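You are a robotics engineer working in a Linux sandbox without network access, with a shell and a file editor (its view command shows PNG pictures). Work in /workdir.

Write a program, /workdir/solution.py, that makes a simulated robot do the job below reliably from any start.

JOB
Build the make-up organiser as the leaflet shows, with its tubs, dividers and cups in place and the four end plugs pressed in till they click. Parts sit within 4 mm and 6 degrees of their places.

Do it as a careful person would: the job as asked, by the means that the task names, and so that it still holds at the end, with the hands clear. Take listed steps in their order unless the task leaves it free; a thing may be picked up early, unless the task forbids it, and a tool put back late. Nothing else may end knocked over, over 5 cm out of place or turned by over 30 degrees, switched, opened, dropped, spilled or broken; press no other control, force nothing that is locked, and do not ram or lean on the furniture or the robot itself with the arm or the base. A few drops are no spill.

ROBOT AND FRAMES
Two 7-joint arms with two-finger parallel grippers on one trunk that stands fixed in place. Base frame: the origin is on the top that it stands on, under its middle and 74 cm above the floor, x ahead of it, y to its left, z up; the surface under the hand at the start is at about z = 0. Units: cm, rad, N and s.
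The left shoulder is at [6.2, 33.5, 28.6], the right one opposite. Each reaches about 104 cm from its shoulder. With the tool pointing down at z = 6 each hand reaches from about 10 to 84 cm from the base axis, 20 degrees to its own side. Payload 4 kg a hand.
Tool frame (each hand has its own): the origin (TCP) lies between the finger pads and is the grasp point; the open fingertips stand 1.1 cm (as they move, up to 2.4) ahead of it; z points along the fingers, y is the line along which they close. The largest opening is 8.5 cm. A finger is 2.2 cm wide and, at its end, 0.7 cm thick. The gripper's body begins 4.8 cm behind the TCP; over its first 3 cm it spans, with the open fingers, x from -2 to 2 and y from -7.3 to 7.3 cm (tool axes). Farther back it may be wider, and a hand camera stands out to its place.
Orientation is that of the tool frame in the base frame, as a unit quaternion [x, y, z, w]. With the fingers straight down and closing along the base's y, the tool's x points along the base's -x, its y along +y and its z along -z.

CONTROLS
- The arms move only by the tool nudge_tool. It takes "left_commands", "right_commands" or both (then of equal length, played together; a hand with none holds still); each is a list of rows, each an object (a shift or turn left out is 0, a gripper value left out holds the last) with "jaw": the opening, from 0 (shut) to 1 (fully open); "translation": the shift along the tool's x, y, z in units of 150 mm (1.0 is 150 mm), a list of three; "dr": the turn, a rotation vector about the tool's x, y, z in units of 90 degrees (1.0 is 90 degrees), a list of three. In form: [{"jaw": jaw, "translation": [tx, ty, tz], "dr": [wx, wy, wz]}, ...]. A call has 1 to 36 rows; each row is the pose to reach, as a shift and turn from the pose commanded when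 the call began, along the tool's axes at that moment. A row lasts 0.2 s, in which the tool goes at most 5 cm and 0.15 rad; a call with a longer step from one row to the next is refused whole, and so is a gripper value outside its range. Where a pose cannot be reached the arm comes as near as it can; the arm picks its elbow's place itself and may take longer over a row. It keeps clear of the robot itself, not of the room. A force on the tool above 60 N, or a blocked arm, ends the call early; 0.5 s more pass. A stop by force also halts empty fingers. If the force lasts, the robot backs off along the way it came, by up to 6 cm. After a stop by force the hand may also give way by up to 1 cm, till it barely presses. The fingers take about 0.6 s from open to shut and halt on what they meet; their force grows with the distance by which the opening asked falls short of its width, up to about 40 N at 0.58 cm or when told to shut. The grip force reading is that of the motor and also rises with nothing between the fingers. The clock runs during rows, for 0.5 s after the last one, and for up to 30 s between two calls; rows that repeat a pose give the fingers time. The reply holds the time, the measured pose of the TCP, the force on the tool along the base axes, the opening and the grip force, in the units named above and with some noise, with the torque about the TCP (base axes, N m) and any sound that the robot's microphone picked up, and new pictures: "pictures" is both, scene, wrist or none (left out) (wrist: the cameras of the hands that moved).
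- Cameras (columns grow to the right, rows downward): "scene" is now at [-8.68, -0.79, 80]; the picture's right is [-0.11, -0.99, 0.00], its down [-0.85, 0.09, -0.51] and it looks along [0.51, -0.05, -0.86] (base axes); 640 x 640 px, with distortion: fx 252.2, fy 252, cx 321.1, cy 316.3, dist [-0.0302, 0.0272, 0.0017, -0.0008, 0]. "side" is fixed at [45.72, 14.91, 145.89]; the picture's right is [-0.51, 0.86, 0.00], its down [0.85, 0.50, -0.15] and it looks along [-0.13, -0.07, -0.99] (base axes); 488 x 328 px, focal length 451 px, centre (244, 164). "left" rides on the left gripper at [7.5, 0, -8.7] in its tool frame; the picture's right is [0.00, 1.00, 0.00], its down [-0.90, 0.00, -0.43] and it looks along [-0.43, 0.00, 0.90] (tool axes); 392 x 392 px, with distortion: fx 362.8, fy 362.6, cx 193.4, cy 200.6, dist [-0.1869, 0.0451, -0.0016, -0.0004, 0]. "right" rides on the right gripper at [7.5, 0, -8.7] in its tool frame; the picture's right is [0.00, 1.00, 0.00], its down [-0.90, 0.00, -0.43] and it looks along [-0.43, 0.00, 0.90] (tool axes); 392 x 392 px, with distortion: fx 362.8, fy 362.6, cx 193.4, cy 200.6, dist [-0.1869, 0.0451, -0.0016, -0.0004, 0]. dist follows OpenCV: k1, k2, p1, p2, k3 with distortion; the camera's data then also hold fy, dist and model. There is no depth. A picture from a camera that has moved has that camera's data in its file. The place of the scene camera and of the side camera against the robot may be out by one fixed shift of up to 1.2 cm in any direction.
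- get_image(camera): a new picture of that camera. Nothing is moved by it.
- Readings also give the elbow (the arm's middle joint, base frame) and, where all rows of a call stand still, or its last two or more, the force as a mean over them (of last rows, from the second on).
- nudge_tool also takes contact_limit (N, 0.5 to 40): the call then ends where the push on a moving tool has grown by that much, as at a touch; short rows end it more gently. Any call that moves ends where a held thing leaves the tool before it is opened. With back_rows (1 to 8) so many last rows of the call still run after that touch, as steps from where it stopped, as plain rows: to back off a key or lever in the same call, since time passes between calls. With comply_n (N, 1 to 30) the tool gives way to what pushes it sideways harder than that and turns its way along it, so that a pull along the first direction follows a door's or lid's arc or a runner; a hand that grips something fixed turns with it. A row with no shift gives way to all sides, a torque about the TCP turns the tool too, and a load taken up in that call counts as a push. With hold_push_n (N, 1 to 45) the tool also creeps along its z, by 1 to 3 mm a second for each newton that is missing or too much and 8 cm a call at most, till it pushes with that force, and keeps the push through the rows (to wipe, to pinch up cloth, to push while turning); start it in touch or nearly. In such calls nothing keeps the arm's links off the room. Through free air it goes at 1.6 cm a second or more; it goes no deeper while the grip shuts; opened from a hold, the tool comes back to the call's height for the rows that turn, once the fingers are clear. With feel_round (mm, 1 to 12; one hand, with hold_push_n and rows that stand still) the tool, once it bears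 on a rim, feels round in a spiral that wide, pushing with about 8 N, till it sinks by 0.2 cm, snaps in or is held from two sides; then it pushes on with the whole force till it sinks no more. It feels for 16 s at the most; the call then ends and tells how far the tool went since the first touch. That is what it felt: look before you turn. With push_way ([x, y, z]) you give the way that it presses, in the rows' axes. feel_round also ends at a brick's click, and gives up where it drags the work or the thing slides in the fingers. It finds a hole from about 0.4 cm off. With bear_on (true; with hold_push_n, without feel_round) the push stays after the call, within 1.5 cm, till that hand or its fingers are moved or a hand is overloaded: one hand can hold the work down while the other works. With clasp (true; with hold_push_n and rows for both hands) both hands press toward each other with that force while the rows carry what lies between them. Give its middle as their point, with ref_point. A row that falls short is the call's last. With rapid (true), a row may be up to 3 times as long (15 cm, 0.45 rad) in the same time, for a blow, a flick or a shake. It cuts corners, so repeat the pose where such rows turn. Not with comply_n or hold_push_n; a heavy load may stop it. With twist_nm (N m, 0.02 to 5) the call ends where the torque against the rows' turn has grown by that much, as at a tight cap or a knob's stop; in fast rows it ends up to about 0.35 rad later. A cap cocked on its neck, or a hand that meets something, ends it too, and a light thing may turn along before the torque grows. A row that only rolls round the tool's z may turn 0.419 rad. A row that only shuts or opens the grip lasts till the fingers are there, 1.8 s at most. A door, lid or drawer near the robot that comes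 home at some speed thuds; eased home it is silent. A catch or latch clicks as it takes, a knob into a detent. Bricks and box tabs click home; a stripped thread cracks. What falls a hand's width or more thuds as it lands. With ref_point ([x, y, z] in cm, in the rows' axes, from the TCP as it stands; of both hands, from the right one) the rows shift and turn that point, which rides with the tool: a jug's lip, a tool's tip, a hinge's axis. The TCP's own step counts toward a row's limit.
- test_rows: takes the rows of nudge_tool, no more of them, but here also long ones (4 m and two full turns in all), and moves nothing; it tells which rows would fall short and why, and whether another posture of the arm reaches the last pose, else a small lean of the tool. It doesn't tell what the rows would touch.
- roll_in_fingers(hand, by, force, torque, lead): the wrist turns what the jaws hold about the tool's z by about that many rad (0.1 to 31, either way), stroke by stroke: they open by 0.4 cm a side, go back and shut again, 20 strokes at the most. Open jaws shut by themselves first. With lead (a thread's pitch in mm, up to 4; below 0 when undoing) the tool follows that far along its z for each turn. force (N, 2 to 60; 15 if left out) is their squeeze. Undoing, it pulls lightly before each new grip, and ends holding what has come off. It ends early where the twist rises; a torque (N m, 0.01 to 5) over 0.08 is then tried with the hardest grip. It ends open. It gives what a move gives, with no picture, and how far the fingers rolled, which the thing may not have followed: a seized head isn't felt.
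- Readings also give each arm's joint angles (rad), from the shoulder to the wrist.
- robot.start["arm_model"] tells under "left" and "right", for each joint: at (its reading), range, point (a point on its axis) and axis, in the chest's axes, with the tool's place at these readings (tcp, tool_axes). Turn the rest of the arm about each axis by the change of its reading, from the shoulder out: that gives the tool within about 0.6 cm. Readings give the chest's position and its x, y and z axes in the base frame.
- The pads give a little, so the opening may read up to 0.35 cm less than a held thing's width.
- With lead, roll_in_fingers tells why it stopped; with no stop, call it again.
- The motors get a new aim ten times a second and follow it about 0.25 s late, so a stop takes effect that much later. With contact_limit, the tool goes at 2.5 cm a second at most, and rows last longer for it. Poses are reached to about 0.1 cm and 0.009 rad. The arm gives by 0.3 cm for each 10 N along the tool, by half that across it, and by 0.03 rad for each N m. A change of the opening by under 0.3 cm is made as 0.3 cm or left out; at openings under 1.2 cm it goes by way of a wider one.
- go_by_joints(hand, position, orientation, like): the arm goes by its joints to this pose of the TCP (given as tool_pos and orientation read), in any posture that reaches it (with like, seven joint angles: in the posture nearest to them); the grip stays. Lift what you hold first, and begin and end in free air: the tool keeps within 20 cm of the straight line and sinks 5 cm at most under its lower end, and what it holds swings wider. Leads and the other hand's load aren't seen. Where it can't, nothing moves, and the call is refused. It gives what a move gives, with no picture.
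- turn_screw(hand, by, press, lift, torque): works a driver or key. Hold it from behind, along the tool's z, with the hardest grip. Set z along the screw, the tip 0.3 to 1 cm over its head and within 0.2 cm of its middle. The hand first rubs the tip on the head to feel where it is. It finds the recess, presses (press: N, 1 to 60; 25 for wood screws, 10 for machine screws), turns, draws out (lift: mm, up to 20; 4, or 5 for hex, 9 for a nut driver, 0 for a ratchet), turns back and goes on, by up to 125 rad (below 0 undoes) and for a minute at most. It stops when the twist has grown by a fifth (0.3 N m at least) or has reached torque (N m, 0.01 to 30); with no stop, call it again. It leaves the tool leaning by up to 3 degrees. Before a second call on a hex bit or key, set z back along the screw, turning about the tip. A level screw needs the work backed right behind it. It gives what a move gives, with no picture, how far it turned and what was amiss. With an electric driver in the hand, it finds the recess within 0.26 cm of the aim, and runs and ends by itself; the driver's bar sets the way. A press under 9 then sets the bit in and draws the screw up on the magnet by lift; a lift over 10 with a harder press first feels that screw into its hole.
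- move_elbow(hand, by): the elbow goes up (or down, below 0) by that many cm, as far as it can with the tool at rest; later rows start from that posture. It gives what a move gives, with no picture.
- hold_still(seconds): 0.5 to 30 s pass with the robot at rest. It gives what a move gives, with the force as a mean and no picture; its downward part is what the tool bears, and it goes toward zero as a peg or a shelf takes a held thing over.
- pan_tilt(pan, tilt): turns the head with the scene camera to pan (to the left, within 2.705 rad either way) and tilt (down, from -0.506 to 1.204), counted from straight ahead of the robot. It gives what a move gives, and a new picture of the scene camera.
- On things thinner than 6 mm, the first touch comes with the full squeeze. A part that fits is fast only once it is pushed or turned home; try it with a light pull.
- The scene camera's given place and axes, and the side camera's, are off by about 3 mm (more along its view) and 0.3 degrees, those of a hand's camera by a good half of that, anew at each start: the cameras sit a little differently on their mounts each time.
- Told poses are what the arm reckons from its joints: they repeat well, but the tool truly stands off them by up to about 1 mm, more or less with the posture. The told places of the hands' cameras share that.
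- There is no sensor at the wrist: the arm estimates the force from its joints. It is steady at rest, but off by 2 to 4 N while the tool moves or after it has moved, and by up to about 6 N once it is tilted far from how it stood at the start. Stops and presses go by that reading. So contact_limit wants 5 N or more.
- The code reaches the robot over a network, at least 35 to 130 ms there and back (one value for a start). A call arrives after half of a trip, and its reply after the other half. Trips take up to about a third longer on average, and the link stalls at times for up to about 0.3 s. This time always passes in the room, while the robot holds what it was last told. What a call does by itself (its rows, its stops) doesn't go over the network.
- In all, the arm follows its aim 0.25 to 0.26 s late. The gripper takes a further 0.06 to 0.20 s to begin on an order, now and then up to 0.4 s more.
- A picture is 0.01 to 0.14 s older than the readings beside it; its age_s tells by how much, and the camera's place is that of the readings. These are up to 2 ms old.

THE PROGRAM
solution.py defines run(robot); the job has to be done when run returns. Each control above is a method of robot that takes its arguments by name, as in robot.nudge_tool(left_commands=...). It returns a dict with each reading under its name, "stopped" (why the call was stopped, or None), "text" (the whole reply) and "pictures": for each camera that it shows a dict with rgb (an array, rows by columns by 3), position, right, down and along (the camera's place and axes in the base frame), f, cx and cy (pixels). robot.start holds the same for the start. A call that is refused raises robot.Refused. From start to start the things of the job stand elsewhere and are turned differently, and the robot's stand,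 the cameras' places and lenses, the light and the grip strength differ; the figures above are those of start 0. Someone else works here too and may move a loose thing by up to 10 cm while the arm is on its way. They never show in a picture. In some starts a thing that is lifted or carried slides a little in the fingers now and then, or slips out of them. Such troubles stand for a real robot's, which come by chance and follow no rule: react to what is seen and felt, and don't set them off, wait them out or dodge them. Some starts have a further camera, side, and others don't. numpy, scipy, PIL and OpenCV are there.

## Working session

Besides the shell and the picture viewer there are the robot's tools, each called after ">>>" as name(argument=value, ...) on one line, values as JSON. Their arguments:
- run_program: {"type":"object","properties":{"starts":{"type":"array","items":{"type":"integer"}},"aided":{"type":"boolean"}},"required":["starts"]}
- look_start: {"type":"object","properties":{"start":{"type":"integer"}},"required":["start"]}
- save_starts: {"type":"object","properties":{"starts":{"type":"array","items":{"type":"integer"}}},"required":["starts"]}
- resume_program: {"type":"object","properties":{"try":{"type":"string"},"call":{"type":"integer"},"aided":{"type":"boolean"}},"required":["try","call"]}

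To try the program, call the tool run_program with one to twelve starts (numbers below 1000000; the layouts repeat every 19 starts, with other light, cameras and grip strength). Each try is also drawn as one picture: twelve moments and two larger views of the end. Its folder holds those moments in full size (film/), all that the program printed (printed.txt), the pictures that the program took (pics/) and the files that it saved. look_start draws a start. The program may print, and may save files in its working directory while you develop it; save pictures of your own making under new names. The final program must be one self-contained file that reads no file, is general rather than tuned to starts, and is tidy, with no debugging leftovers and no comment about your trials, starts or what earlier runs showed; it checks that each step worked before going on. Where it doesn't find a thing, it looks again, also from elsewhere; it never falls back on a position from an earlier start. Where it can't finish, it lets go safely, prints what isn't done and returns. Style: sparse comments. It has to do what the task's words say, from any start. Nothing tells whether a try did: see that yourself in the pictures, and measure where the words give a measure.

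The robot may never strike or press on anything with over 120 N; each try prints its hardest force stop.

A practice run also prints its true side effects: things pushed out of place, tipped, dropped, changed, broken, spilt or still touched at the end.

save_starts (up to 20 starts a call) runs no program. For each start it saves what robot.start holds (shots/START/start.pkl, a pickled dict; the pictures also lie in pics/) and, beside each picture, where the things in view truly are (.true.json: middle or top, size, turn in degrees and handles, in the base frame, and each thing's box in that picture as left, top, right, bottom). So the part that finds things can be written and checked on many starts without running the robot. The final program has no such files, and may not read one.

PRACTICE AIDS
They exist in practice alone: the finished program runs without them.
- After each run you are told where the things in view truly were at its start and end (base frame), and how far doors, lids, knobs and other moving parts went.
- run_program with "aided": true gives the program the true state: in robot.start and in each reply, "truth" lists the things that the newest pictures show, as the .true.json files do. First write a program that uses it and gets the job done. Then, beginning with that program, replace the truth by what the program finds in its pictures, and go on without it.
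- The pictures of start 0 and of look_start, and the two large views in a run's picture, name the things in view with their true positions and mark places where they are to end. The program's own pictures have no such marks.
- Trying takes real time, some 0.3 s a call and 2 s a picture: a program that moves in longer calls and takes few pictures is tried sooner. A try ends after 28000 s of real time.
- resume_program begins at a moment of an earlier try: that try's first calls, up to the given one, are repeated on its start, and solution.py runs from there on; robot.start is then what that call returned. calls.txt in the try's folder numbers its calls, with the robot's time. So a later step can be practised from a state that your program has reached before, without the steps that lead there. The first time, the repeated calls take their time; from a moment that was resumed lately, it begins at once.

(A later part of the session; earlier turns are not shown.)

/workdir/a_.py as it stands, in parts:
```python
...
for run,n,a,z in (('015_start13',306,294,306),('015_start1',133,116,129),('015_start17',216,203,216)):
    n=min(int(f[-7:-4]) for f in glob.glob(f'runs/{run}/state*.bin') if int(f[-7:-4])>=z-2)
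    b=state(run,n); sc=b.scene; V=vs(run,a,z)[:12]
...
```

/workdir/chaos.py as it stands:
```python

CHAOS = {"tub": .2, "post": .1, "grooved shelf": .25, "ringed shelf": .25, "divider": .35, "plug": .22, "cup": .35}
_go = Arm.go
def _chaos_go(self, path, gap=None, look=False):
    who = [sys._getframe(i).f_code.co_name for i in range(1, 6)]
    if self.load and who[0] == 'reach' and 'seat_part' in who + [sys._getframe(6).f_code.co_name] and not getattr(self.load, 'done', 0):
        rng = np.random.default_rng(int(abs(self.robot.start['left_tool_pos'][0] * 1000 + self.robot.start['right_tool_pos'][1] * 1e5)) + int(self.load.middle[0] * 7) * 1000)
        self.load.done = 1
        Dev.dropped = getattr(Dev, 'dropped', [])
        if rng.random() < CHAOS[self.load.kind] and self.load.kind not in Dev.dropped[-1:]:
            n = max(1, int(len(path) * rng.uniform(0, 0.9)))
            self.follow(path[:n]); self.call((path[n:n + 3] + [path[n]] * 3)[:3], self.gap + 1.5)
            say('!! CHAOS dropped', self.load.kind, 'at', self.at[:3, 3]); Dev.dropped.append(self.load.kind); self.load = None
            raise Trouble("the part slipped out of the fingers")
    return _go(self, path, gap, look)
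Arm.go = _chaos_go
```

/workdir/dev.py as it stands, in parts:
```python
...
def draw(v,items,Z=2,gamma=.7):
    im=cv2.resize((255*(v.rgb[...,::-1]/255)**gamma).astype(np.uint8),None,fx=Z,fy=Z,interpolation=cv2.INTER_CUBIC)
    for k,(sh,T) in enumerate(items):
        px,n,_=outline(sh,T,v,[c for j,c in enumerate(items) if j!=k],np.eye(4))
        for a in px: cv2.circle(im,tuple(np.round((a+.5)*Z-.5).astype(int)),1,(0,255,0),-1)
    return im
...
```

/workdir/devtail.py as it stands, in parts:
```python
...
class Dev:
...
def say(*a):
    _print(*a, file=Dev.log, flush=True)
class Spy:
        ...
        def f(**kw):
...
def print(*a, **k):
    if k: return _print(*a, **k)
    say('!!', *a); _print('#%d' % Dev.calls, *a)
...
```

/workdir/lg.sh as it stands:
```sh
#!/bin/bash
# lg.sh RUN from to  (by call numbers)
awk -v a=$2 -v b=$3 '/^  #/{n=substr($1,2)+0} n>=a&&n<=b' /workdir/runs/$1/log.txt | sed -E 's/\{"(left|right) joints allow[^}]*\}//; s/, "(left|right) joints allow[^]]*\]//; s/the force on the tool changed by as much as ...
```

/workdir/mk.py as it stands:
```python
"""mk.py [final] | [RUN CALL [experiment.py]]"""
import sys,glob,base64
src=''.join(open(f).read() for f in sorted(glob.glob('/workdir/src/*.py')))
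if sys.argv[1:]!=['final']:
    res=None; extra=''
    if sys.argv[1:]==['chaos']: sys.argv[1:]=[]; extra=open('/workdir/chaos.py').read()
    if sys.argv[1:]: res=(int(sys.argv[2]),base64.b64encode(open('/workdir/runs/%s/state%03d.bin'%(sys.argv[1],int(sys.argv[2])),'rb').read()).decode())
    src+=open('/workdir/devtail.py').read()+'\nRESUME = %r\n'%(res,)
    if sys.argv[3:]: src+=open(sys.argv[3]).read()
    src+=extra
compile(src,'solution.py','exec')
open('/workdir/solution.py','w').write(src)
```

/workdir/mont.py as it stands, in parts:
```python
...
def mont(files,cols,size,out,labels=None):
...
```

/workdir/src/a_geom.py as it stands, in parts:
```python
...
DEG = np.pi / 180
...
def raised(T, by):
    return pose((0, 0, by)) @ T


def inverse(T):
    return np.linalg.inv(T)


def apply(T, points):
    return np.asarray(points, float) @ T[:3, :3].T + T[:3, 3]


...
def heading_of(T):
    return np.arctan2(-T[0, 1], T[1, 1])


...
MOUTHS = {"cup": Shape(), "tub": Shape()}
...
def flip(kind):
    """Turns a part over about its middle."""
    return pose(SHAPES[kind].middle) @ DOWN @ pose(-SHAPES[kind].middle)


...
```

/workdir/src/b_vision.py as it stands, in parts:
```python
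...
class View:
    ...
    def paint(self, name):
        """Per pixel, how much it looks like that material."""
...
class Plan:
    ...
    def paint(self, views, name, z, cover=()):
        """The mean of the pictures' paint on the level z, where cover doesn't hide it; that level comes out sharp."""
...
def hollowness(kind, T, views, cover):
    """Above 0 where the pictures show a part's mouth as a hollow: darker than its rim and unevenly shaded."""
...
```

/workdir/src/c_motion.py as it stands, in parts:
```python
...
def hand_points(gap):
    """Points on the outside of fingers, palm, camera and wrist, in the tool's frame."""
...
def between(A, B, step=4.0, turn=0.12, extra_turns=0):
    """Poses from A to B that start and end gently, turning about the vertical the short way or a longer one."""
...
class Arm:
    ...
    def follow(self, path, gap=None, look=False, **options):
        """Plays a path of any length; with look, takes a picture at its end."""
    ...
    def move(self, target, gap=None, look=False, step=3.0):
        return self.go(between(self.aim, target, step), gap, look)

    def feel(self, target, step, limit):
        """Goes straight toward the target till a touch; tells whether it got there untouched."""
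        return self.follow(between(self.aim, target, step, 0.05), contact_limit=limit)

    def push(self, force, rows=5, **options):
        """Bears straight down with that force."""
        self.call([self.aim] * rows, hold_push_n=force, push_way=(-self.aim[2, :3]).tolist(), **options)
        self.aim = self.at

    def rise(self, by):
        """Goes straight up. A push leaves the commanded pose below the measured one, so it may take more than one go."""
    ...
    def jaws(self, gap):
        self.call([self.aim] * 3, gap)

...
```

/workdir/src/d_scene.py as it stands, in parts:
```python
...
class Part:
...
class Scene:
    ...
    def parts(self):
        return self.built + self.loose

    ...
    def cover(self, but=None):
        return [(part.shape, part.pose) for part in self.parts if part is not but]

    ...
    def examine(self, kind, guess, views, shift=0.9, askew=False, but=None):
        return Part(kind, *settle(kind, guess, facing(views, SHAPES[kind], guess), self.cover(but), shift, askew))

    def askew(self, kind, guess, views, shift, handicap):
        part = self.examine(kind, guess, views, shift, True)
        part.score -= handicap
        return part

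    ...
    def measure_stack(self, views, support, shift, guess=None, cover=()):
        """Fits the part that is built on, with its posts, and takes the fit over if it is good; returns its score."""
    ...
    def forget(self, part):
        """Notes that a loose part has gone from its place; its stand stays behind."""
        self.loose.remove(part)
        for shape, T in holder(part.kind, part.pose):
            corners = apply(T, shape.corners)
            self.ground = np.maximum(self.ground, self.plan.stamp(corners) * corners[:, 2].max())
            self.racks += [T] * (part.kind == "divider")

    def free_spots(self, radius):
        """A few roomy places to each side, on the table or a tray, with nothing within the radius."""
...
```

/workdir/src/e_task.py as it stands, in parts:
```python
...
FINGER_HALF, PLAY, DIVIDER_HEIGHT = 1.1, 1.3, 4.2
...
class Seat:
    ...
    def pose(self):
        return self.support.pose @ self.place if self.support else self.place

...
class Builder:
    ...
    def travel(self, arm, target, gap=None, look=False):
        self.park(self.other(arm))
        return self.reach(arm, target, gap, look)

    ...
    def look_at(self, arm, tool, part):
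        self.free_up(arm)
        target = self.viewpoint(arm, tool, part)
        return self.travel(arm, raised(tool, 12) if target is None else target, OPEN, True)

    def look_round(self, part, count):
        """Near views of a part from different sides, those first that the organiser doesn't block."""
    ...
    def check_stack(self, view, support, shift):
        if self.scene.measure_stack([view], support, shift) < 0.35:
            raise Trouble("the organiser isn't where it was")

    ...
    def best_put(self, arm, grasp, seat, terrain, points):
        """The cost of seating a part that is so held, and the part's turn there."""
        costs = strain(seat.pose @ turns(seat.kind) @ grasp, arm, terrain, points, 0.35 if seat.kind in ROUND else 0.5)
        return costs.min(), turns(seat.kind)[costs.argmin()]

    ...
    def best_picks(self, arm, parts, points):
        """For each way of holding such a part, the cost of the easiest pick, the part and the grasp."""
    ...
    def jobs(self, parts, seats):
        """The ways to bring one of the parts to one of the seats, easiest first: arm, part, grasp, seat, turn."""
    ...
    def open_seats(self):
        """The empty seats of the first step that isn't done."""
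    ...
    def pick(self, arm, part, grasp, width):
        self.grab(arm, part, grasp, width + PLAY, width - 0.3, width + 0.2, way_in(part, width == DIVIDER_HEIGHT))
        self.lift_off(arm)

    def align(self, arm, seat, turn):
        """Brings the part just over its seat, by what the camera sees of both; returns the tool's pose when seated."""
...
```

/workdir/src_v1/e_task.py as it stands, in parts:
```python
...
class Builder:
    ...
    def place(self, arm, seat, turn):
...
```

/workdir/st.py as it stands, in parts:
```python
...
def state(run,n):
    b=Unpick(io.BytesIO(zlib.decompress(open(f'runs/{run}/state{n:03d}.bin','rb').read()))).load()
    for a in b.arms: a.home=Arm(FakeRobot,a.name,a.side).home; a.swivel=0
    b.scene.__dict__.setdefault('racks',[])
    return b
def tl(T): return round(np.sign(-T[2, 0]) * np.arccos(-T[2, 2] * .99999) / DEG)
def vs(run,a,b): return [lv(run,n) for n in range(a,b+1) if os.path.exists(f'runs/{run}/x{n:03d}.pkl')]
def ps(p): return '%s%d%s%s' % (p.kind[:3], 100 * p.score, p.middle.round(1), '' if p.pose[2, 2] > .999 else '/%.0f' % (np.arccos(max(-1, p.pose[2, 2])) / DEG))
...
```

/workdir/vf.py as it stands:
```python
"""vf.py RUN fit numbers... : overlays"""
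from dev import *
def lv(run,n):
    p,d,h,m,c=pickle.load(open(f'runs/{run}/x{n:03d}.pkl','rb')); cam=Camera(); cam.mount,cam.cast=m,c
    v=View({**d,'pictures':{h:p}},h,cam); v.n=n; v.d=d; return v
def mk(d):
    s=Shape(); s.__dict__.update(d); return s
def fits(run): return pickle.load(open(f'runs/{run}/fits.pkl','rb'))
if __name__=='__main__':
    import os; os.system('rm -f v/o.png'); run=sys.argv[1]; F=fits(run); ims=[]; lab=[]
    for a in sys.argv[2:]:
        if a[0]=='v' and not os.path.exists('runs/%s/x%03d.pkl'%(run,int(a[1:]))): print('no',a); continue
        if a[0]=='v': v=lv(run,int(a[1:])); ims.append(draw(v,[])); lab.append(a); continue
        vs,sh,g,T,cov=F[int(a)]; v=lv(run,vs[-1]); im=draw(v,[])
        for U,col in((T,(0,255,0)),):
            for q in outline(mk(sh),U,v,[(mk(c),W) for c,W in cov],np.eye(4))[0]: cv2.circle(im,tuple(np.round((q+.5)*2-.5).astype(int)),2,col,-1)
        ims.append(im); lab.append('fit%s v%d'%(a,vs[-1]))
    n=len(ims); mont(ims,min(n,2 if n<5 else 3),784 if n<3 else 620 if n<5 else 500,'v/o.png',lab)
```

View /workdir/v/o.png

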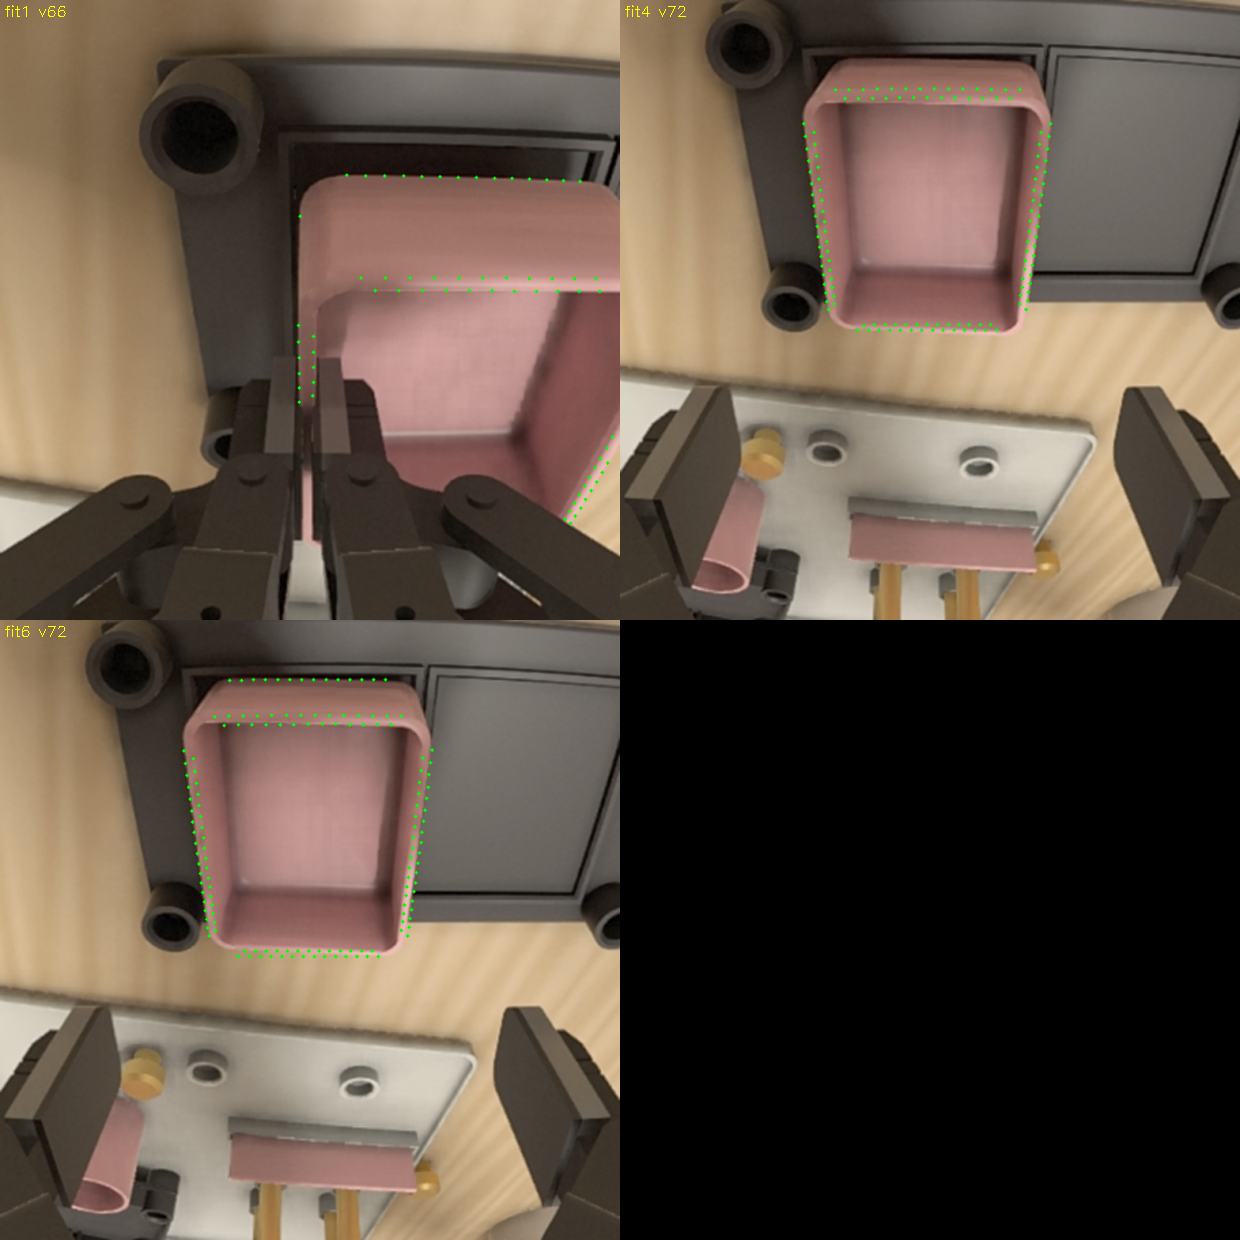

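```bash
cd /workdir && cat > ex7.py <<'E'
def cf(seat, out, stages, off):
    corner = out * (3.6, 4.5, 0)
    tipped = pose(turn=(-5 * DEG * out[1], 6 * DEG * out[0], 0))
    return [seat.pose @ pose(off) @ pose(corner + along * out + (0, 0, up)) @ (tipped if t else pose()) @ pose(-corner) for along, up, t in stages]
S0 = ((-0.3, 1.0, 1), (-0.3, 0.17, 1), (0.24, 0.17, 1), (0.2, 0.12, 0), (0.2, -0.4, 0))
S1 = ((-0.3, 1.0, 1), (-0.3, 0.03, 1), (0.24, 0.03, 1), (0.1, 0.03, 0), (0.1, -0.4, 0))
SD = ((0, 1.0, 0), (0, -0.4, 0))
def experiment(b):
    seats = b.open_seats(); parts = [p for p in b.scene.loose if p.kind == 'tub']
    arm, part, grasp, seat, turn = b.jobs(parts, seats)[0]
    b.check_stack(b.look_at(arm, seat.pose @ turn @ grasp, seat.support), seat.support, 0.8)
    b.pick(arm, part, grasp, 0.25)
    inner = np.array([-np.sign(seat.place[0, 3]), 1, 0])
    trials = [('D', SD, inner, inner * (a, 0, 0)) for a in (0, .1, .2, .3, -.1, -.2, -.3)] + [('D', SD, inner, inner * (0, a, 0)) for a in (.1, .2, .3, -.1, -.2, -.3)]
    for name, st, out in (('S0 in', S0, inner), ('S1 in', S1, inner), ('S1 out', S1, inner * (-1, 1, 0))):
        trials += [(name, st, out, out * (a, a, 0) + (0, 0, z)) for a, z in ((0, 0), (.2, 0), (-.2, 0), (0, .12), (.2, .12), (.2, -.12), (-.2, -.12))]
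    for name, st, out, off in trials:
        b.align(arm, seat, turn); target = b.align(arm, seat, turn)
        tools = [arm.aim] + [T @ turn @ inverse(arm.grip) for T in cf(seat, out, st, off)]
        arm.follow([T for A, B in zip(tools, tools[1:]) for T in between(A, B, 0.22, 0.04)], contact_limit=10)
        arm.push(10); d = apply(inverse(seat.pose), arm.at[:3, 3]) - apply(inverse(seat.pose), target[:3, 3]); gap = arm.gap
        arm.jaws(1.6)
        t = Dev.robot.get_image(camera=arm.name)['truth']
        base = next(x for x in t if 'base' in x['name']); tub = min((x for x in t if 'tub' in x['name']), key=lambda x: np.hypot(*(np.array(x['centre']) - base['centre'])[:2]))
        rel = apply(inverse(pose(base['centre'], (0, 0, heading_of(seat.pose)))), tub['centre']) - seat.place[:3, 3]
        say('TRIAL', name, np.array(off), 'tool', d, 'gap', gap, 'tub', rel[:2], tub['centre'][2], tub['tilt'], 'base', base['centre'][:2])
        arm.load = None; arm.rise(3.5)
        views = [b.look_at(arm, arm.aim, Part('tub', seat.pose))]
        b.scene.measure_stack(views, seat.support, 0.6)
        part.pose = seat.pose @ turn
        if tub['tilt'] > 1:
            views += b.look_round(part, 1)
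            part.pose = b.scene.askew('tub', part.pose, views, 0.4, 0).pose
        else:
            part.pose = b.scene.examine('tub', part.pose, views, 0.4).pose
        b.scene.loose.append(part)
        b.travel(arm, raised(part.pose @ grasp, 3.5), 1.6); arm.feel(part.pose @ grasp, .45, 8); arm.jaws(0)
        b.scene.forget(part); arm.load, arm.grip = part, inverse(grasp); arm.move(raised(arm.aim, 1.7), step=.8)
E
python mk.py 031_start38 55 ex7.py
```

```text
(no output)
```

>>> resume_program(try="031_start38", call=55, aided=true)

```text
start 38: the program ran to its end; ended at 1283 s after 505 calls; force stops 0; side effects: mr tub0 is still touched; picture: runs/032_start38/film.png
truly, at the start (base frame, cm): rack base middle [31.6, -8.3, 1.3], turned 10.0 degrees; grooved shelf middle [51.6, 29.5, 2.0], turned -8.0 degrees; ringed shelf middle [45.4, -40.7, 2.2], turned -94.0 degrees; rack post middle [27.5, 22.1, 4.8], turned -90.0 degrees; rack post middle [27.5, 26.9, 4.8], turned -90.0 degrees; rack post middle [33.1, 22.2, 4.8], turned -90.0 degrees; rack post middle [33.1, 27.0, 4.8], turned -90.0 degrees; little tub middle [30.2, 33.6, 2.5], turned -90.0 degrees; brush cup middle [47.9, 10.3, 3.5], turned -90.0 degrees; shelf divider middle [30.3, 16.4, 2.6], turned -90.0 degrees; rack post middle [27.3, -35.2, 4.8], turned -93.0 degrees; rack post middle [27.0, -40.0, 4.8], turned -93.0 degrees; rack post middle [32.9, -35.5, 4.8], turned -93.0 degrees; rack post middle [32.6, -40.3, 4.8], turned -93.0 degrees; little tub middle [29.4, -46.8, 2.5], turned -94.0 degrees; brush cup middle [48.3, -24.5, 3.5], turned -94.0 degrees
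truly, at the end (base frame, cm): rack base middle [30.2, -7.4, 1.3], turned 14.0 degrees; grooved shelf middle [51.6, 29.5, 2.0], turned -8.0 degrees; ringed shelf middle [45.4, -40.7, 2.2], turned -94.0 degrees; rack post middle [27.5, 22.1, 4.8], turned -90.0 degrees; rack post middle [27.5, 26.9, 4.8], turned -90.0 degrees; rack post middle [33.1, 22.2, 4.8], turned -90.0 degrees; rack post middle [33.1, 27.0, 4.8], turned -90.0 degrees; little tub middle [34.2, -6.6, 4.5], turned -166.0 degrees; brush cup middle [44.7, 17.2, 3.5], turned -91.0 degrees; shelf divider middle [30.3, 16.4, 2.6], turned -90.0 degrees; rack post middle [27.3, -35.2, 4.8], turned -93.0 degrees; rack post middle [27.0, -40.0, 4.8], turned -93.0 degrees; rack post middle [32.9, -35.5, 4.8], turned -93.0 degrees; rack post middle [32.6, -40.3, 4.8], turned -93.0 degrees; little tub middle [29.4, -46.8, 2.5], turned -94.0 degrees; brush cup middle [48.3, -24.5, 3.5], turned -94.0 degrees
#560 calls 560 real 977 s
```

```bash
cd /workdir && grep -E 'TRIAL|Error|Trouble' runs/032_start38/log.txt | sed -E 's/\b0\./\./g; s/ +/ /g'
```

```text
TRIAL D [-. . .] tool [ .07 -.01 -.02] gap .28 tub [ .05 -.13] 2.8 0 base [31.6, -8.3]
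TRIAL D [-.1 . . ] tool [.04 . .13] gap .35 tub [-.05 -.11] 3.1 4 base [31.6, -8.3]
TRIAL D [-.2 . . ] tool [-.21 .07 .23] gap .28 tub [-.15 -.09] 3.1 4 base [31.6, -8.3]
TRIAL D [-.3 . . ] tool [-.18 .01 .31] gap .35 tub [-.24 -.08] 3.1 4 base [31.6, -8.3]
TRIAL D [.1 . . ] tool [ .11 -. .08] gap .28 tub [ .05 -.13] 2.8 0 base [31.6, -8.3]
TRIAL D [.2 . . ] tool [ .22 .07 -.14] gap .32 tub [ .15 -.14] 2.8 0 base [31.6, -8.3]
TRIAL D [.3 . . ] tool [ .2 -.01 -.05] gap .28 tub [ .15 -.14] 2.8 0 base [31.6, -8.3]
TRIAL D [-. .1 . ] tool [ .07 . -.02] gap .28 tub [ .05 -.12] 2.8 0 base [31.6, -8.3]
TRIAL D [-. .2 . ] tool [.06 .11 .05] gap .28 tub [ .07 -.03] 2.8 0 base [31.6, -8.3]
TRIAL D [-. .3 . ] tool [ .05 .21 -.03] gap .28 tub [-.01 .08] 2.8 0 base [31.6, -8.3]
TRIAL D [-. -.1 . ] tool [ .06 -.01 .04] gap .28 tub [-.05 -.11] 2.8 0 base [31.6, -8.3]
TRIAL D [-. -.2 . ] tool [ .08 -.25 .26] gap .28 tub [ .08 -.53] 3.1 3 base [31.6, -8.3]
TRIAL D [-. -.3 . ] tool [ .08 -.41 .69] gap .28 tub [ .18 -.56] 3.1 3 base [31.6, -8.3]
TRIAL S0 in [. . .] tool [-.19 .1 .27] gap .35 tub [-.15 -.09] 3.1 4 base [31.5, -8.2]
TRIAL S0 in [-.2 .2 . ] tool [-.26 .34 .08] gap .35 tub [-.32 .02] 3.1 4 base [31.5, -8.2]
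TRIAL S0 in [ .2 -.2 . ] tool [ .02 -.09 .32] gap .28 tub [-.05 -.14] 2.8 0 base [31.5, -8.2]
TRIAL S0 in [. . .12] tool [-.1 .11 -. ] gap .28 tub [-.03 -.04] 2.8 0 base [31.4, -8.2]
TRIAL S0 in [-.2 .2 .12] tool [-.2 .31 .03] gap .35 tub [-.09 .15] 3.1 4 base [31.2, -8.2]
TRIAL S0 in [-.2 .2 -.12] tool [-.29 .33 .32] gap .28 tub [-.01 .01] 2.8 0 base [30.8, -8.0]
TRIAL S0 in [ .2 -.2 -.12] tool [ .04 -.02 -.03] gap .28 tub [-.03 -.14] 2.8 0 base [30.8, -8.0]
TRIAL S1 in [. . .] tool [-.06 .06 -.01] gap .28 tub [-.03 -.14] 2.8 0 base [30.7, -8.0]
TRIAL S1 in [-.2 .2 . ] tool [-.29 .22 -.04] gap .28 tub [-.01 -.05] 2.8 0 base [30.3, -7.9]
TRIAL S1 in [ .2 -.2 . ] tool [ .09 -.01 -.04] gap .28 tub [ .06 -.21] 2.8 0 base [30.3, -7.9]
TRIAL S1 in [. . .12] tool [-.08 .08 -.04] gap .28 tub [-.03 -.18] 2.8 0 base [30.2, -7.9]
TRIAL S1 in [-.2 .2 .12] tool [-.24 .22 -.01] gap .28 tub [ .01 -. ] 2.8 0 base [29.8, -7.9]
TRIAL S1 in [-.2 .2 -.12] tool [.01 .35 .49] gap .35 tub [.03 .05] 2.8 0 base [29.8, -7.9]
TRIAL S1 in [ .2 -.2 -.12] tool [ .08 -.03 -.06] gap .28 tub [ .11 -.07] 2.8 0 base [29.8, -7.9]
TRIAL S1 out [. . .] tool [ .12 .04 -.03] gap .28 tub [ .11 -.07] 2.8 0 base [29.8, -7.9]
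TRIAL S1 out [.2 .2 . ] tool [ .36 .18 -.02] gap .28 tub [ .11 -.08] 2.8 0 base [30.0, -7.7]
TRIAL S1 out [-.2 -.2 . ] tool [ .01 .01 -.03] gap .28 tub [-.11 -.14] 2.8 0 base [30.0, -7.7]
TRIAL S1 out [. . .12] tool [ .17 .07 -.05] gap .28 tub [ .01 -.07] 2.8 0 base [30.0, -7.7]
TRIAL S1 out [.2 .2 .12] tool [ .35 .2 -.05] gap .28 tub [ .13 -. ] 2.8 0 base [30.1, -7.6]
TRIAL S1 out [ .2 .2 -.12] tool [ .34 .23 -.04] gap .28 tub [ .13 -.01] 2.8 0 base [30.2, -7.4]
TRIAL S1 out [-.2 -.2 -.12] tool [ .06 -.02 -. ] gap .28 tub [-.11 -.18] 2.8 0 base [30.2, -7.4]
```

```bash
cd /workdir && cat ed.py && cat > q2.py <<'E'
from st import *
for run,n in (('031_start39',73),('031_start35',86)):
    b=state(run,n); seats=b.open_seats(); parts=[p for p in b.scene.loose if p.kind=='tub']
    print(run,[ps(p) for p in parts],[ps(p) for p in b.scene.built]); print(parts[0].pose.round(2))
    pts=hand_points(.25+PLAY)
    for arm in b.arms:
        picks=list(b.best_picks(arm,parts,pts)); print(arm.name,len(picks))
        terrain=b.terrain(arm,parts[0])
        for c,p,g in picks: print('  ',round(c,1),g[:3,3].round(1),tl(g),b.best_put(arm,g,seats[0],terrain,pts)[0])
    print('spots',[s[:3,3].round(1) for s in b.scene.free_spots(6.2)])
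E
python q2.py
```

```text
def sub(path, old, new):
    s=open(path).read(); assert s.count(old)==1,(path,old,s.count(old)); open(path,'w').write(s.replace(old,new))
def between(path, a, b, new):
    s=open(path).read(); i=s.index(a); j=s.index(b,i) if b else len(s); open(path,'w').write(s[:i]+new+s[j:])
A,B,C,D,E=('/workdir/src/'+f for f in('a_geom.py','b_vision.py','c_motion.py','d_scene.py','e_task.py'))
031_start39 ['tub74[26.1 53.9  2.5]/180'] ['bas64[40.2  9.   1.3]', 'tub78[39.8 13.   2.8]']
[[-0.   -1.    0.   26.08]
 [-1.    0.   -0.   53.92]
 [ 0.   -0.   -1.    4.45]
 [ 0.    0.    0.    1.  ]]
left 0
right 0
spots [array([21.6,  8. ,  0. ]), array([ 59.4, -23.2,   0. ]), array([17.6, 17.2,  0. ]), array([ 59.4, -33.2,   0. ]), array([59.4, 42.8,  0. ])]
031_start35 ['tub73[ 31.  -48.    2.5]/180'] ['bas66[38.1 -4.3  1.3]', 'tub74[35.2 -7.2  2.8]']
[[  0.    -1.    -0.    31.01]
 [ -1.    -0.    -0.   -48.04]
 [  0.     0.    -1.     4.45]
 [  0.     0.     0.     1.  ]]
left 0
right 0
spots [array([18.6,  2.4,  0. ]), array([ 16.2, -14.8,   0. ]), array([28.4,  4.6,  0. ]), array([ 15. , -24.8,   0. ]), array([15., 50.,  0.]), array([ 15.4, -38.6,   0. ])]
```

```bash
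cd /workdir && cat > q3.py <<'E'
from st import *
import glob
for run in sorted(glob.glob('runs/031_*'))+sorted(glob.glob('runs/019_*')):
    run=run[5:]
    sts=sorted(int(f[-7:-4]) for f in glob.glob(f'runs/{run}/state*.bin'))
    try: b=state(run,sts[1])
    except Exception as e: print(run,e); continue
    views=vs(run,7,25)[:12]
    for v in views: v.camera=next(a.camera for a in b.arms if a.name==('left' if v in views[:6] else 'right'))
    out=[]
    for p in b.scene.loose:
        if p.kind in MOUTHS:
            T=p.pose if p.pose[2,2]>0 else p.pose@flip(p.kind)
            cov=b.scene.cover(p)
            hs=[hollowness(p.kind,T,[v],cov) for v in views]
            out.append('%s %.2f (%s)'%(p.kind,sum(hs),' '.join('%.2f'%h for h in hs if h)))
    print(run[-7:],' | '.join(out).replace('0.','.'))
E
python q3.py
```

```text
start30 tub .45 (.25 .06 .14) | tub .47 (.25 .22) | cup 1.00 (.25 .25 .25 .25) | cup 1.00 (.25 .25 .25 .25)
start31 tub .46 (.25 .21) | tub .04 (.08 -.03) | cup 1.50 (.25 .25 .25 .25 .25 .25) | cup 1.00 (.25 .25 .25 .25)
start32 tub .36 (.11 .25) | cup 1.25 (.25 .25 .25 .25 .25) | tub .63 (.25 .20 .18) | cup .75 (.25 .25 .25)
start33 tub .34 (.09 .25) | tub .11 (.25 -.10 -.04) | cup 1.50 (.25 .25 .25 .25 .25 .25) | cup .75 (.25 .25 .25)
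start34 cup 1.00 (.25 .25 .25 .25) | tub .14 (.25 -.11) | tub .24 (.24) | cup 1.50 (.25 .25 .25 .25 .25 .25)
start35 cup .75 (.25 .25 .25) | tub .21 (.25 -.04 -.00) | tub -.33 (-.25 -.08) | cup 1.50 (.25 .25 .25 .25 .25 .25)
start37 tub .45 (.25 .12 .08) | tub .24 (.24) | cup 1.50 (.25 .25 .25 .25 .25 .25) | cup 1.00 (.25 .25 .25 .25)
start38 tub .61 (.23 .25 .13 .00) | cup 1.25 (.25 .25 .25 .25 .25) | tub .37 (.23 .10 .04) | cup 1.00 (.25 .25 .25 .25)
start39 tub .58 (.25 .08 .25) | cup 1.00 (.25 .25 .25 .25) | cup 1.25 (.25 .25 .25 .25 .25) | tub -.02 (-.02)
start40 tub .45 (.25 .20) | tub .02 (.02) | cup 1.00 (.25 .25 .25 .25) | cup 1.50 (.25 .25 .25 .25 .25 .25)
start41 tub .27 (.25 -.09 .11) | cup .75 (.25 .25 .25) | tub .18 (.25 -.07) | cup .75 (.25 .25 .25)
start42 tub .44 (.25 .05 .14) | tub .42 (.25 .17) | cup 1.00 (.25 .25 .25 .25) | cup 1.00 (.25 .25 .25 .25)
start19 tub .63 (.25 .25 .13) | cup 1.00 (.25 .25 .25 .25) | cup 1.25 (.25 .25 .25 .25 .25) | tub -.21 (-.25 -.11 .15)
start20 tub .69 (.25 .19 .25) | tub .23 (.23) | cup 1.00 (.25 .25 .25 .25) | cup 1.25 (.25 .25 .25 .25 .25)
start21 tub .25 (.25) | tub .50 (.25 .25) | cup 1.00 (.25 .25 .25 .25) | cup 1.50 (.25 .25 .25 .25 .25 .25)
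start22 tub .35 (.16 .10 .09) | cup .75 (.25 .25 .25) | tub .10 (.25 -.03 -.12) | cup 1.00 (.25 .25 .25 .25)
start23 tub .46 (.25 .12 .10) | tub .26 (.22 .04) | cup 1.00 (.25 .25 .25 .25) | cup 1.00 (.25 .25 .25 .25)
start24 tub .74 (.19 .25 .16 .14) | tub .30 (.05 .25) | cup 1.25 (.25 .25 .25 .25 .25) | cup .75 (.25 .25 .25)
start25 tub .48 (.25 .23) | tub .11 (.11) | cup 1.00 (.25 .25 .25 .25) | cup 1.25 (.25 .25 .25 .25 .25)
start26 tub .08 (.00 .08) | cup .75 (.25 .25 .25) | tub .75 (.25 .25 .25) | cup 1.00 (.25 .25 .25 .25)
start27 tub .21 (.25 -.04) | tub .20 (.20) | cup 1.50 (.25 .25 .25 .25 .25 .25) | cup 1.00 (.25 .25 .25 .25)
start28 tub .54 (.25 .09 .21) | tub .16 (.16) | cup 1.50 (.25 .25 .25 .25 .25 .25) | cup .75 (.25 .25 .25)
start29 cup 1.00 (.25 .25 .25 .25) | tub -.14 (-.04 -.10) | tub .13 (.25 -.12) | cup 1.00 (.25 .25 .25 .25)
start36 tub .47 (.25 .22) | tub .25 (.25) | cup 1.25 (.25 .25 .25 .25 .25) | cup 1.50 (.25 .25 .25 .25 .25 .25)
```

```bash
cd /workdir && ./lg.sh 031_start33 0 60 170 | grep -v '^ #' | head -12; ./lg.sh 031_start33 352 430 170 | grep -v '^ #' | head -40;  ./lg.sh 031_start33 355 360 170; ./lg.sh 031_start37 96 112 150; ./lg.sh 031_start34 398 410 250
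```

```text
== recover after call 6
 found v8-22 on None: 16 DOUBT plu76[33.5 26.9 1.8] plu68[27.2 -13.9 1.8] plu68[41.7 19.7 1.3] plu67[41.2 -11.4 1.8] MISSING ['divider', 'plug']
 found v27-32 on None: plu81[33.6 26.8 1.7] DOUBT MISSING ['divider', 'plug']
 found v35-42 on None: plu80[27.1 -13.9 1.8] DOUBT MISSING ['divider', 'plug']
 found v46-50 on None: plu83[41.9 19.6 1.2] DOUBT MISSING ['divider', 'plug']
 found v54-59 on None: plu80[41.1 -11.4 1.8] DOUBT MISSING ['divider']
 pressed [.17 .13 -.1 ] True
== plug after call 355
 job left plu83[41.9 19.6 1.2] tilt 25 in part 25 open 3.8 pick
 locate [-.06 -.03 . ] [41.83 19.57 -.05] .82
 locate [. -. .] [41.83 19.57 -.05] .81
!! Trouble: the plug isn't where it was.
== recover after call 359
 fit76 measure_seated v[375, 366] d [-.01 -.04 -.89] r [-.4 .1 -. ] s .61 at [48.88 -4.26 18.11]
 fit77 measure_stack v[366, 375, 367, 365] d [-.13 -.08 . ] r [. -. .2] s .78 at [43.41 5.49 16.8 ]
 found v363-377 on None: DOUBT plu60[41.8 19.7 1.2] plu58[41.9 19.6 1.2]/180 plu38[42.2 19.6 1.2]/68 plu34[41.8 19.7 1.3]/90 MISSING ['plug']
 found v381-390 on None: plu76[41.8 19.5 1.1] DOUBT MISSING []
== plug after call 390
 job left plu76[41.8 19.5 1.1] tilt 25 in part 25 open 3.8 pick
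 locate [-.03 . .01] [41.82 19.51 -.13] .81
 locate [. . .01] [41.82 19.51 -.13] .81
!! Trouble: the plug isn't where it was.
== recover after call 392
 fit78 measure_seated v[408, 399] d [.04 .05 -.89] r [-.4 -.3 -. ] s .64 at [48.85 -4.23 18.11]
 fit79 measure_stack v[399, 408, 400, 398] d [-.01 -.01 . ] r [. -. .] s .79 at [43.4 5.48 16.8 ]
 found v396-410 on None: DOUBT plu63[41.8 19.7 1.2] plu59[41.9 19.6 1.2]/180 plu38[42.1 19.4 1.2]/68 plu32[41.8 19.7 1.3]/90 MISSING ['plug']
 found v415-424 on None: plu76[41.8 19.5 1.1] DOUBT MISSING []
== plug after call 424
 job left plu76[41.8 19.5 1.1] tilt 25 in part 25 open 3.8 pick
 locate [-. -.03 .01] [41.82 19.48 -.13] .81
 locate [. .01 .01] [41.82 19.49 -.12] .81
!! Trouble: the plug isn't where it was.
== recover after call 426
 #355 1094/1356s r n2 at [38.44 -4.15 27.32] F [. . 2.] gap .00 q3 -.0 
== plug after call 355
 job left plu83[41.9 19.6 1.2] tilt 25 in part 25 open 3.8 pick
 #356 1098/1360s r n15 at [44.88 -43.02 31.8 ] F [. -. 1.] gap .00 q3 -.2 
 #357 1103/1364s l n17 at [42.61 26.48 18.92] F [. 1. 1.] gap 8.53 q3 -.0 
 #358 1106/1367s l n9 at [41.84 21.93 14.1 ] F [. 2. 1.] gap 8.53 q3 -.0 
 locate [-.06 -.03 . ] [41.83 19.57 -.05] .82
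 #359 1110/1370s l n16 at [41.77 20.47 6.15] F [. 2. 2.] gap 3.77 q3 -.1 
 locate [. -. .] [41.83 19.57 -.05] .81
!! Trouble: the plug isn't where it was.
== recover after call 359
 #360 1115/1375s l n24 at [44.26 38.14 27.83] F [2. . -1.] gap 3.77 q3 -.0 
 #96 380/603s r n8 at [29.63 -38.95 8.33] F [-1. 1. -1.] gap 1.52 q3 .1 
 locate [-. -.01 . ] [25.28 -38.67 .49] .48
 #97 382/605s r n10 {lim8} at [29.63 -39.06 4.89] F [-. 1. -.] gap 1.52 q3 -.0 
 #98 384/606s r n3 at [29.62 -39.05 4.89] F [-. 1. -.] gap .00 q3 -.0 
 #99 385/607s r n4 at [29.69 -39.03 7.03] F [-. 1. -2.] gap .00 q3 .0 
 #100 393/613s r n36 at [30.51 11.85 11.51] F [-. 1. -.] gap .00 q3 -.3 
 #101 395/615s r n7 at [30.58 11.8 6.92] F [-. 1. .] gap .00 q3 -.3 
 fit6 check_grip v[101] d [-.08 .09 -.02] r [-.2 -.1 .1] s .23 at [28.06 8.06 2.58]
 grip [.23 .08 .02 .04 .06] [-.12 -.05 .05]
 fit7 measure_stack v[101] d [-.04 -.07 . ] r [. . -.] s .55 at [31.81 6.19 . ]
 #102 401/619s r n27 {lim10} at [30.71 11.42 4.78] F [-2. 1. -1.] gap .00 q3 -.3 
 #103 403/621s r n5 {'hold_push_n': 10} at [30.64 11.3 3.38] F [-3. -2. 7.] gap .00 q3 -.3 
 pushed [.05 -.44 -1.82]
 #104 405/624s r n3 at [30.55 11.16 3.43] F [-3. -2. 2.] gap 1.31 q3 -.3 
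 #105 407/625s r n6 at [30.61 11.28 8.45] F [-. 1. -2.] gap 1.28 q3 -.3 
 #106 409/627s r n8 at [28.63 7.92 13.96] F [-1. 2. -1.] gap 8.51 q3 -.3 
 fit8 measure_stack v[106] d [.04 .37 -.01] r [-. -. -.5] s .88 at [31.85 6.57 -.01]
 fit9 measure_seated v[106] d [.1 .23 -.23] r [.1 .1 -.1] s .25 at [28.33 8.7 .56]
 seated [.02 -.25 -.23] .0
 #107 414/631s r n21 at [45.14 -43.05 31.96] F [-. . -.] gap 8.51 q3 -.0 
 #108 418/634s l n16 at [39.04 28.76 25.06] F [1. -2. .] gap 8.48 q3 -.3 
 #109 421/636s l n11 at [33.54 15.26 17.94] F [1. 1. -.] gap 8.48 q3 -.6 
 #110 424/638s l n12 at [30.65 8.5 13.7 ] F [2. -1. -.] gap 8.48 q3 -.8 
 #111 428/641s l n16 at [36.5 22.67 21.91] F [1. -1. 1.] gap 8.48 q3 -.5 
 #112 431/643s l n11 at [42.18 36.3 29.09] F [1. -1. -2.] gap 8.48 q3 -.2 
 #398 1315/1582s r n13 at [42.03 -17.85 13.38] F [-1. -. .] gap 8.52 q3 -.8 
 #399 1319/1585s r n17 at [43.28 -27.94 21.44] F [-2. -1. 1.] gap 8.52 q3 -.7 
 #400 1322/1587s r n12 at [44.39 -37.86 28.83] F [-1. -1. .] gap 8.52 q3 -.4 
 #401 1325/1589s r n11 at [44.98 -42.96 32.02] F [-. . 1.] gap 8.52 q3 -.3 
 #402 1329/1591s r n16 at [43.06 -24.13 18.81] F [-1. -1. 2.] gap 8.52 q3 -.2 
 #403 1331/1593s r n9 at [42.55 -18.21 13.39] F [. -. 2.] gap 8.52 q3 -.2 
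 found v395-403 on None: plu67[42.6 -17.7 1.7]/90 DOUBT MISSING []
== plug after call 403
 #404 1341/1606s r n16 at [42.22 -3.07 32.05] F [1. -2. 3.] gap 8.52 q3 -.4 
 fit87 measure_stack v[404] d [.06 -.05 -.01] r [-. -. -.2] s .77 at [32.76 6.13 16.79]
 job right plu67[42.6 -17.7 1.7]/90 tilt -30 in part 60 open 3.8 pick
 #405 1346/1609s r n20 at [42.37 -12.18 23.76] F [-2. -1. 1.] gap 8.52 q3 -.6 
 #406 1350/1612s r n22 at [42.44 -20.56 14.93] F [1. -2. 1.] gap 8.52 q3 -1.1 {'row 16: the arm was blocked (upper arm on something outside); the commanded pose is now the measured one'}
!! Trouble: the right arm was held up: row 16: the arm was blocked (upper arm on something outside); the commanded pose is now the measured one.
== recover after call 406
 #407 1353/1614s move_ r n0 {'by': 20} at [42.44 -20.57 14.95] F [. -2. 1.] gap 8.52 q3 -.5 
 #408 1357/1617s r n17 at [44.52 -39.11 30.05] F [-1. . 1.] gap 8.52 q3 -.1 
 #409 1359/1618s r n6 at [45.02 -43.01 32.05] F [-1. . .] gap 8.52 q3 -.0 
 #410 1363/1621s l n17 at [33.22 41.38 34.53] F [1. 1. -1.] gap 8.47 q3 -.1 
```

```bash
cd /workdir && ./lg.sh 031_start37 86 97 150;  python - <<'E'
from st import *
ims=[draw(lv(r,n),[]) for r,n in (('031_start33',358),('031_start33',359),('031_start37',95),('031_start37',96))]
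v=lv('031_start33',359)
ims.append(cv2.resize(np.dstack([v.paint('gold')*255]*3).astype(np.uint8),(784,784)))
mont(ims,3,500,'v/o.png',['33 358','33 359','37 95','37 96','gold'])
for n in (95,96): print([(x['name'],x['centre'],x['yaw']) for x in lv('031_start37',n).d['truth'] if 'tub' in x['name']])
E
```

```text
 #86 346/572s l n19 at [38.51 2.76 6.89] F [2. -1. .] gap .29 q3 -.5 
 fit1 check_grip v[86] d [.04 -.03 .01] r [.1 -.8 .1] s .84 at [35.64 4.66 2.46]
 grip [.84 .63 .27 .13 .12] [.04 -. -.03]
 fit2 measure_stack v[86] d [-.02 -.09 -. ] r [. . .5] s .70 at [31.8 6.32 -. ]
 #87 353/579s l n27 {lim10} at [38.24 2.54 5.2 ] F [1. -. .] gap .32 q3 -.5 {"row 27: touch"}
 #88 354/581s l n5 {'hold_push_n': 10} at [38.26 2.55 5.19] F [2. 1. 11.] gap .32 q3 -.5 
 pushed [-.15 -.15 -.02]
 #89 356/583s l n3 at [38.25 2.55 5.19] F [1. -1. -1.] gap 1.60 q3 -.5 
 #90 358/584s l n4 at [38.13 2.59 8.23] F [2. -2. 2.] gap 1.60 q3 -.5 
 #91 360/586s l n8 at [35.33 4.25 13.93] F [1. -1. 1.] gap 8.48 q3 -.6 
 fit3 measure_stack v[91] d [-.17 -.02 -. ] r [. . -.6] s .83 at [31.63 6.29 -. ]
 fit4 measure_seated v[91] d [.03 -.01 .03] r [.1 . .1] s .79 at [35.31 4.45 .83]
 seated [-.03 -. .03] .79
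== tub after call 91
 #92 365/591s l n16 at [41.46 28.5 26.17] F [2. -1. -.] gap 8.48 q3 -.3 
 #93 367/593s l n11 at [45.15 42.97 31.93] F [3. -. -1.] gap 8.48 q3 -.1 
 #94 372/596s r n20 at [38.58 2.83 18.62] F [-1. 1. -1.] gap 8.51 q3 -.3 
 fit5 measure_stack v[94] d [.22 -.03 -.01] r [-. -. -.6] s .79 at [31.85 6.27 -.01]
 job right tub82[25.3 -38.7 2.5] tilt 15 in part 15 open 1.6 pick
 #95 377/600s r n19 at [25.36 -39.12 13.65] F [-1. 1. -.] gap 8.51 q3 .2 
 locate [-.05 -. -.01] [25.28 -38.66 .49] .8
 #96 380/603s r n8 at [29.63 -38.95 8.33] F [-1. 1. -1.] gap 1.52 q3 .1 
 locate [-. -.01 . ] [25.28 -38.67 .49] .48
 #97 382/605s r n10 {lim8} at [29.63 -39.06 4.89] F [-. 1. -.] gap 1.52 q3 -.0 
[('little tub', [35.3, 4.3, 2.8], 153.0), ('little tub', [25.3, -38.7, 2.5], -89.0)]
[('little tub', [35.3, 4.3, 2.8], 153.0), ('little tub', [21.3, -37.8, 2.5], -90.0)]
```

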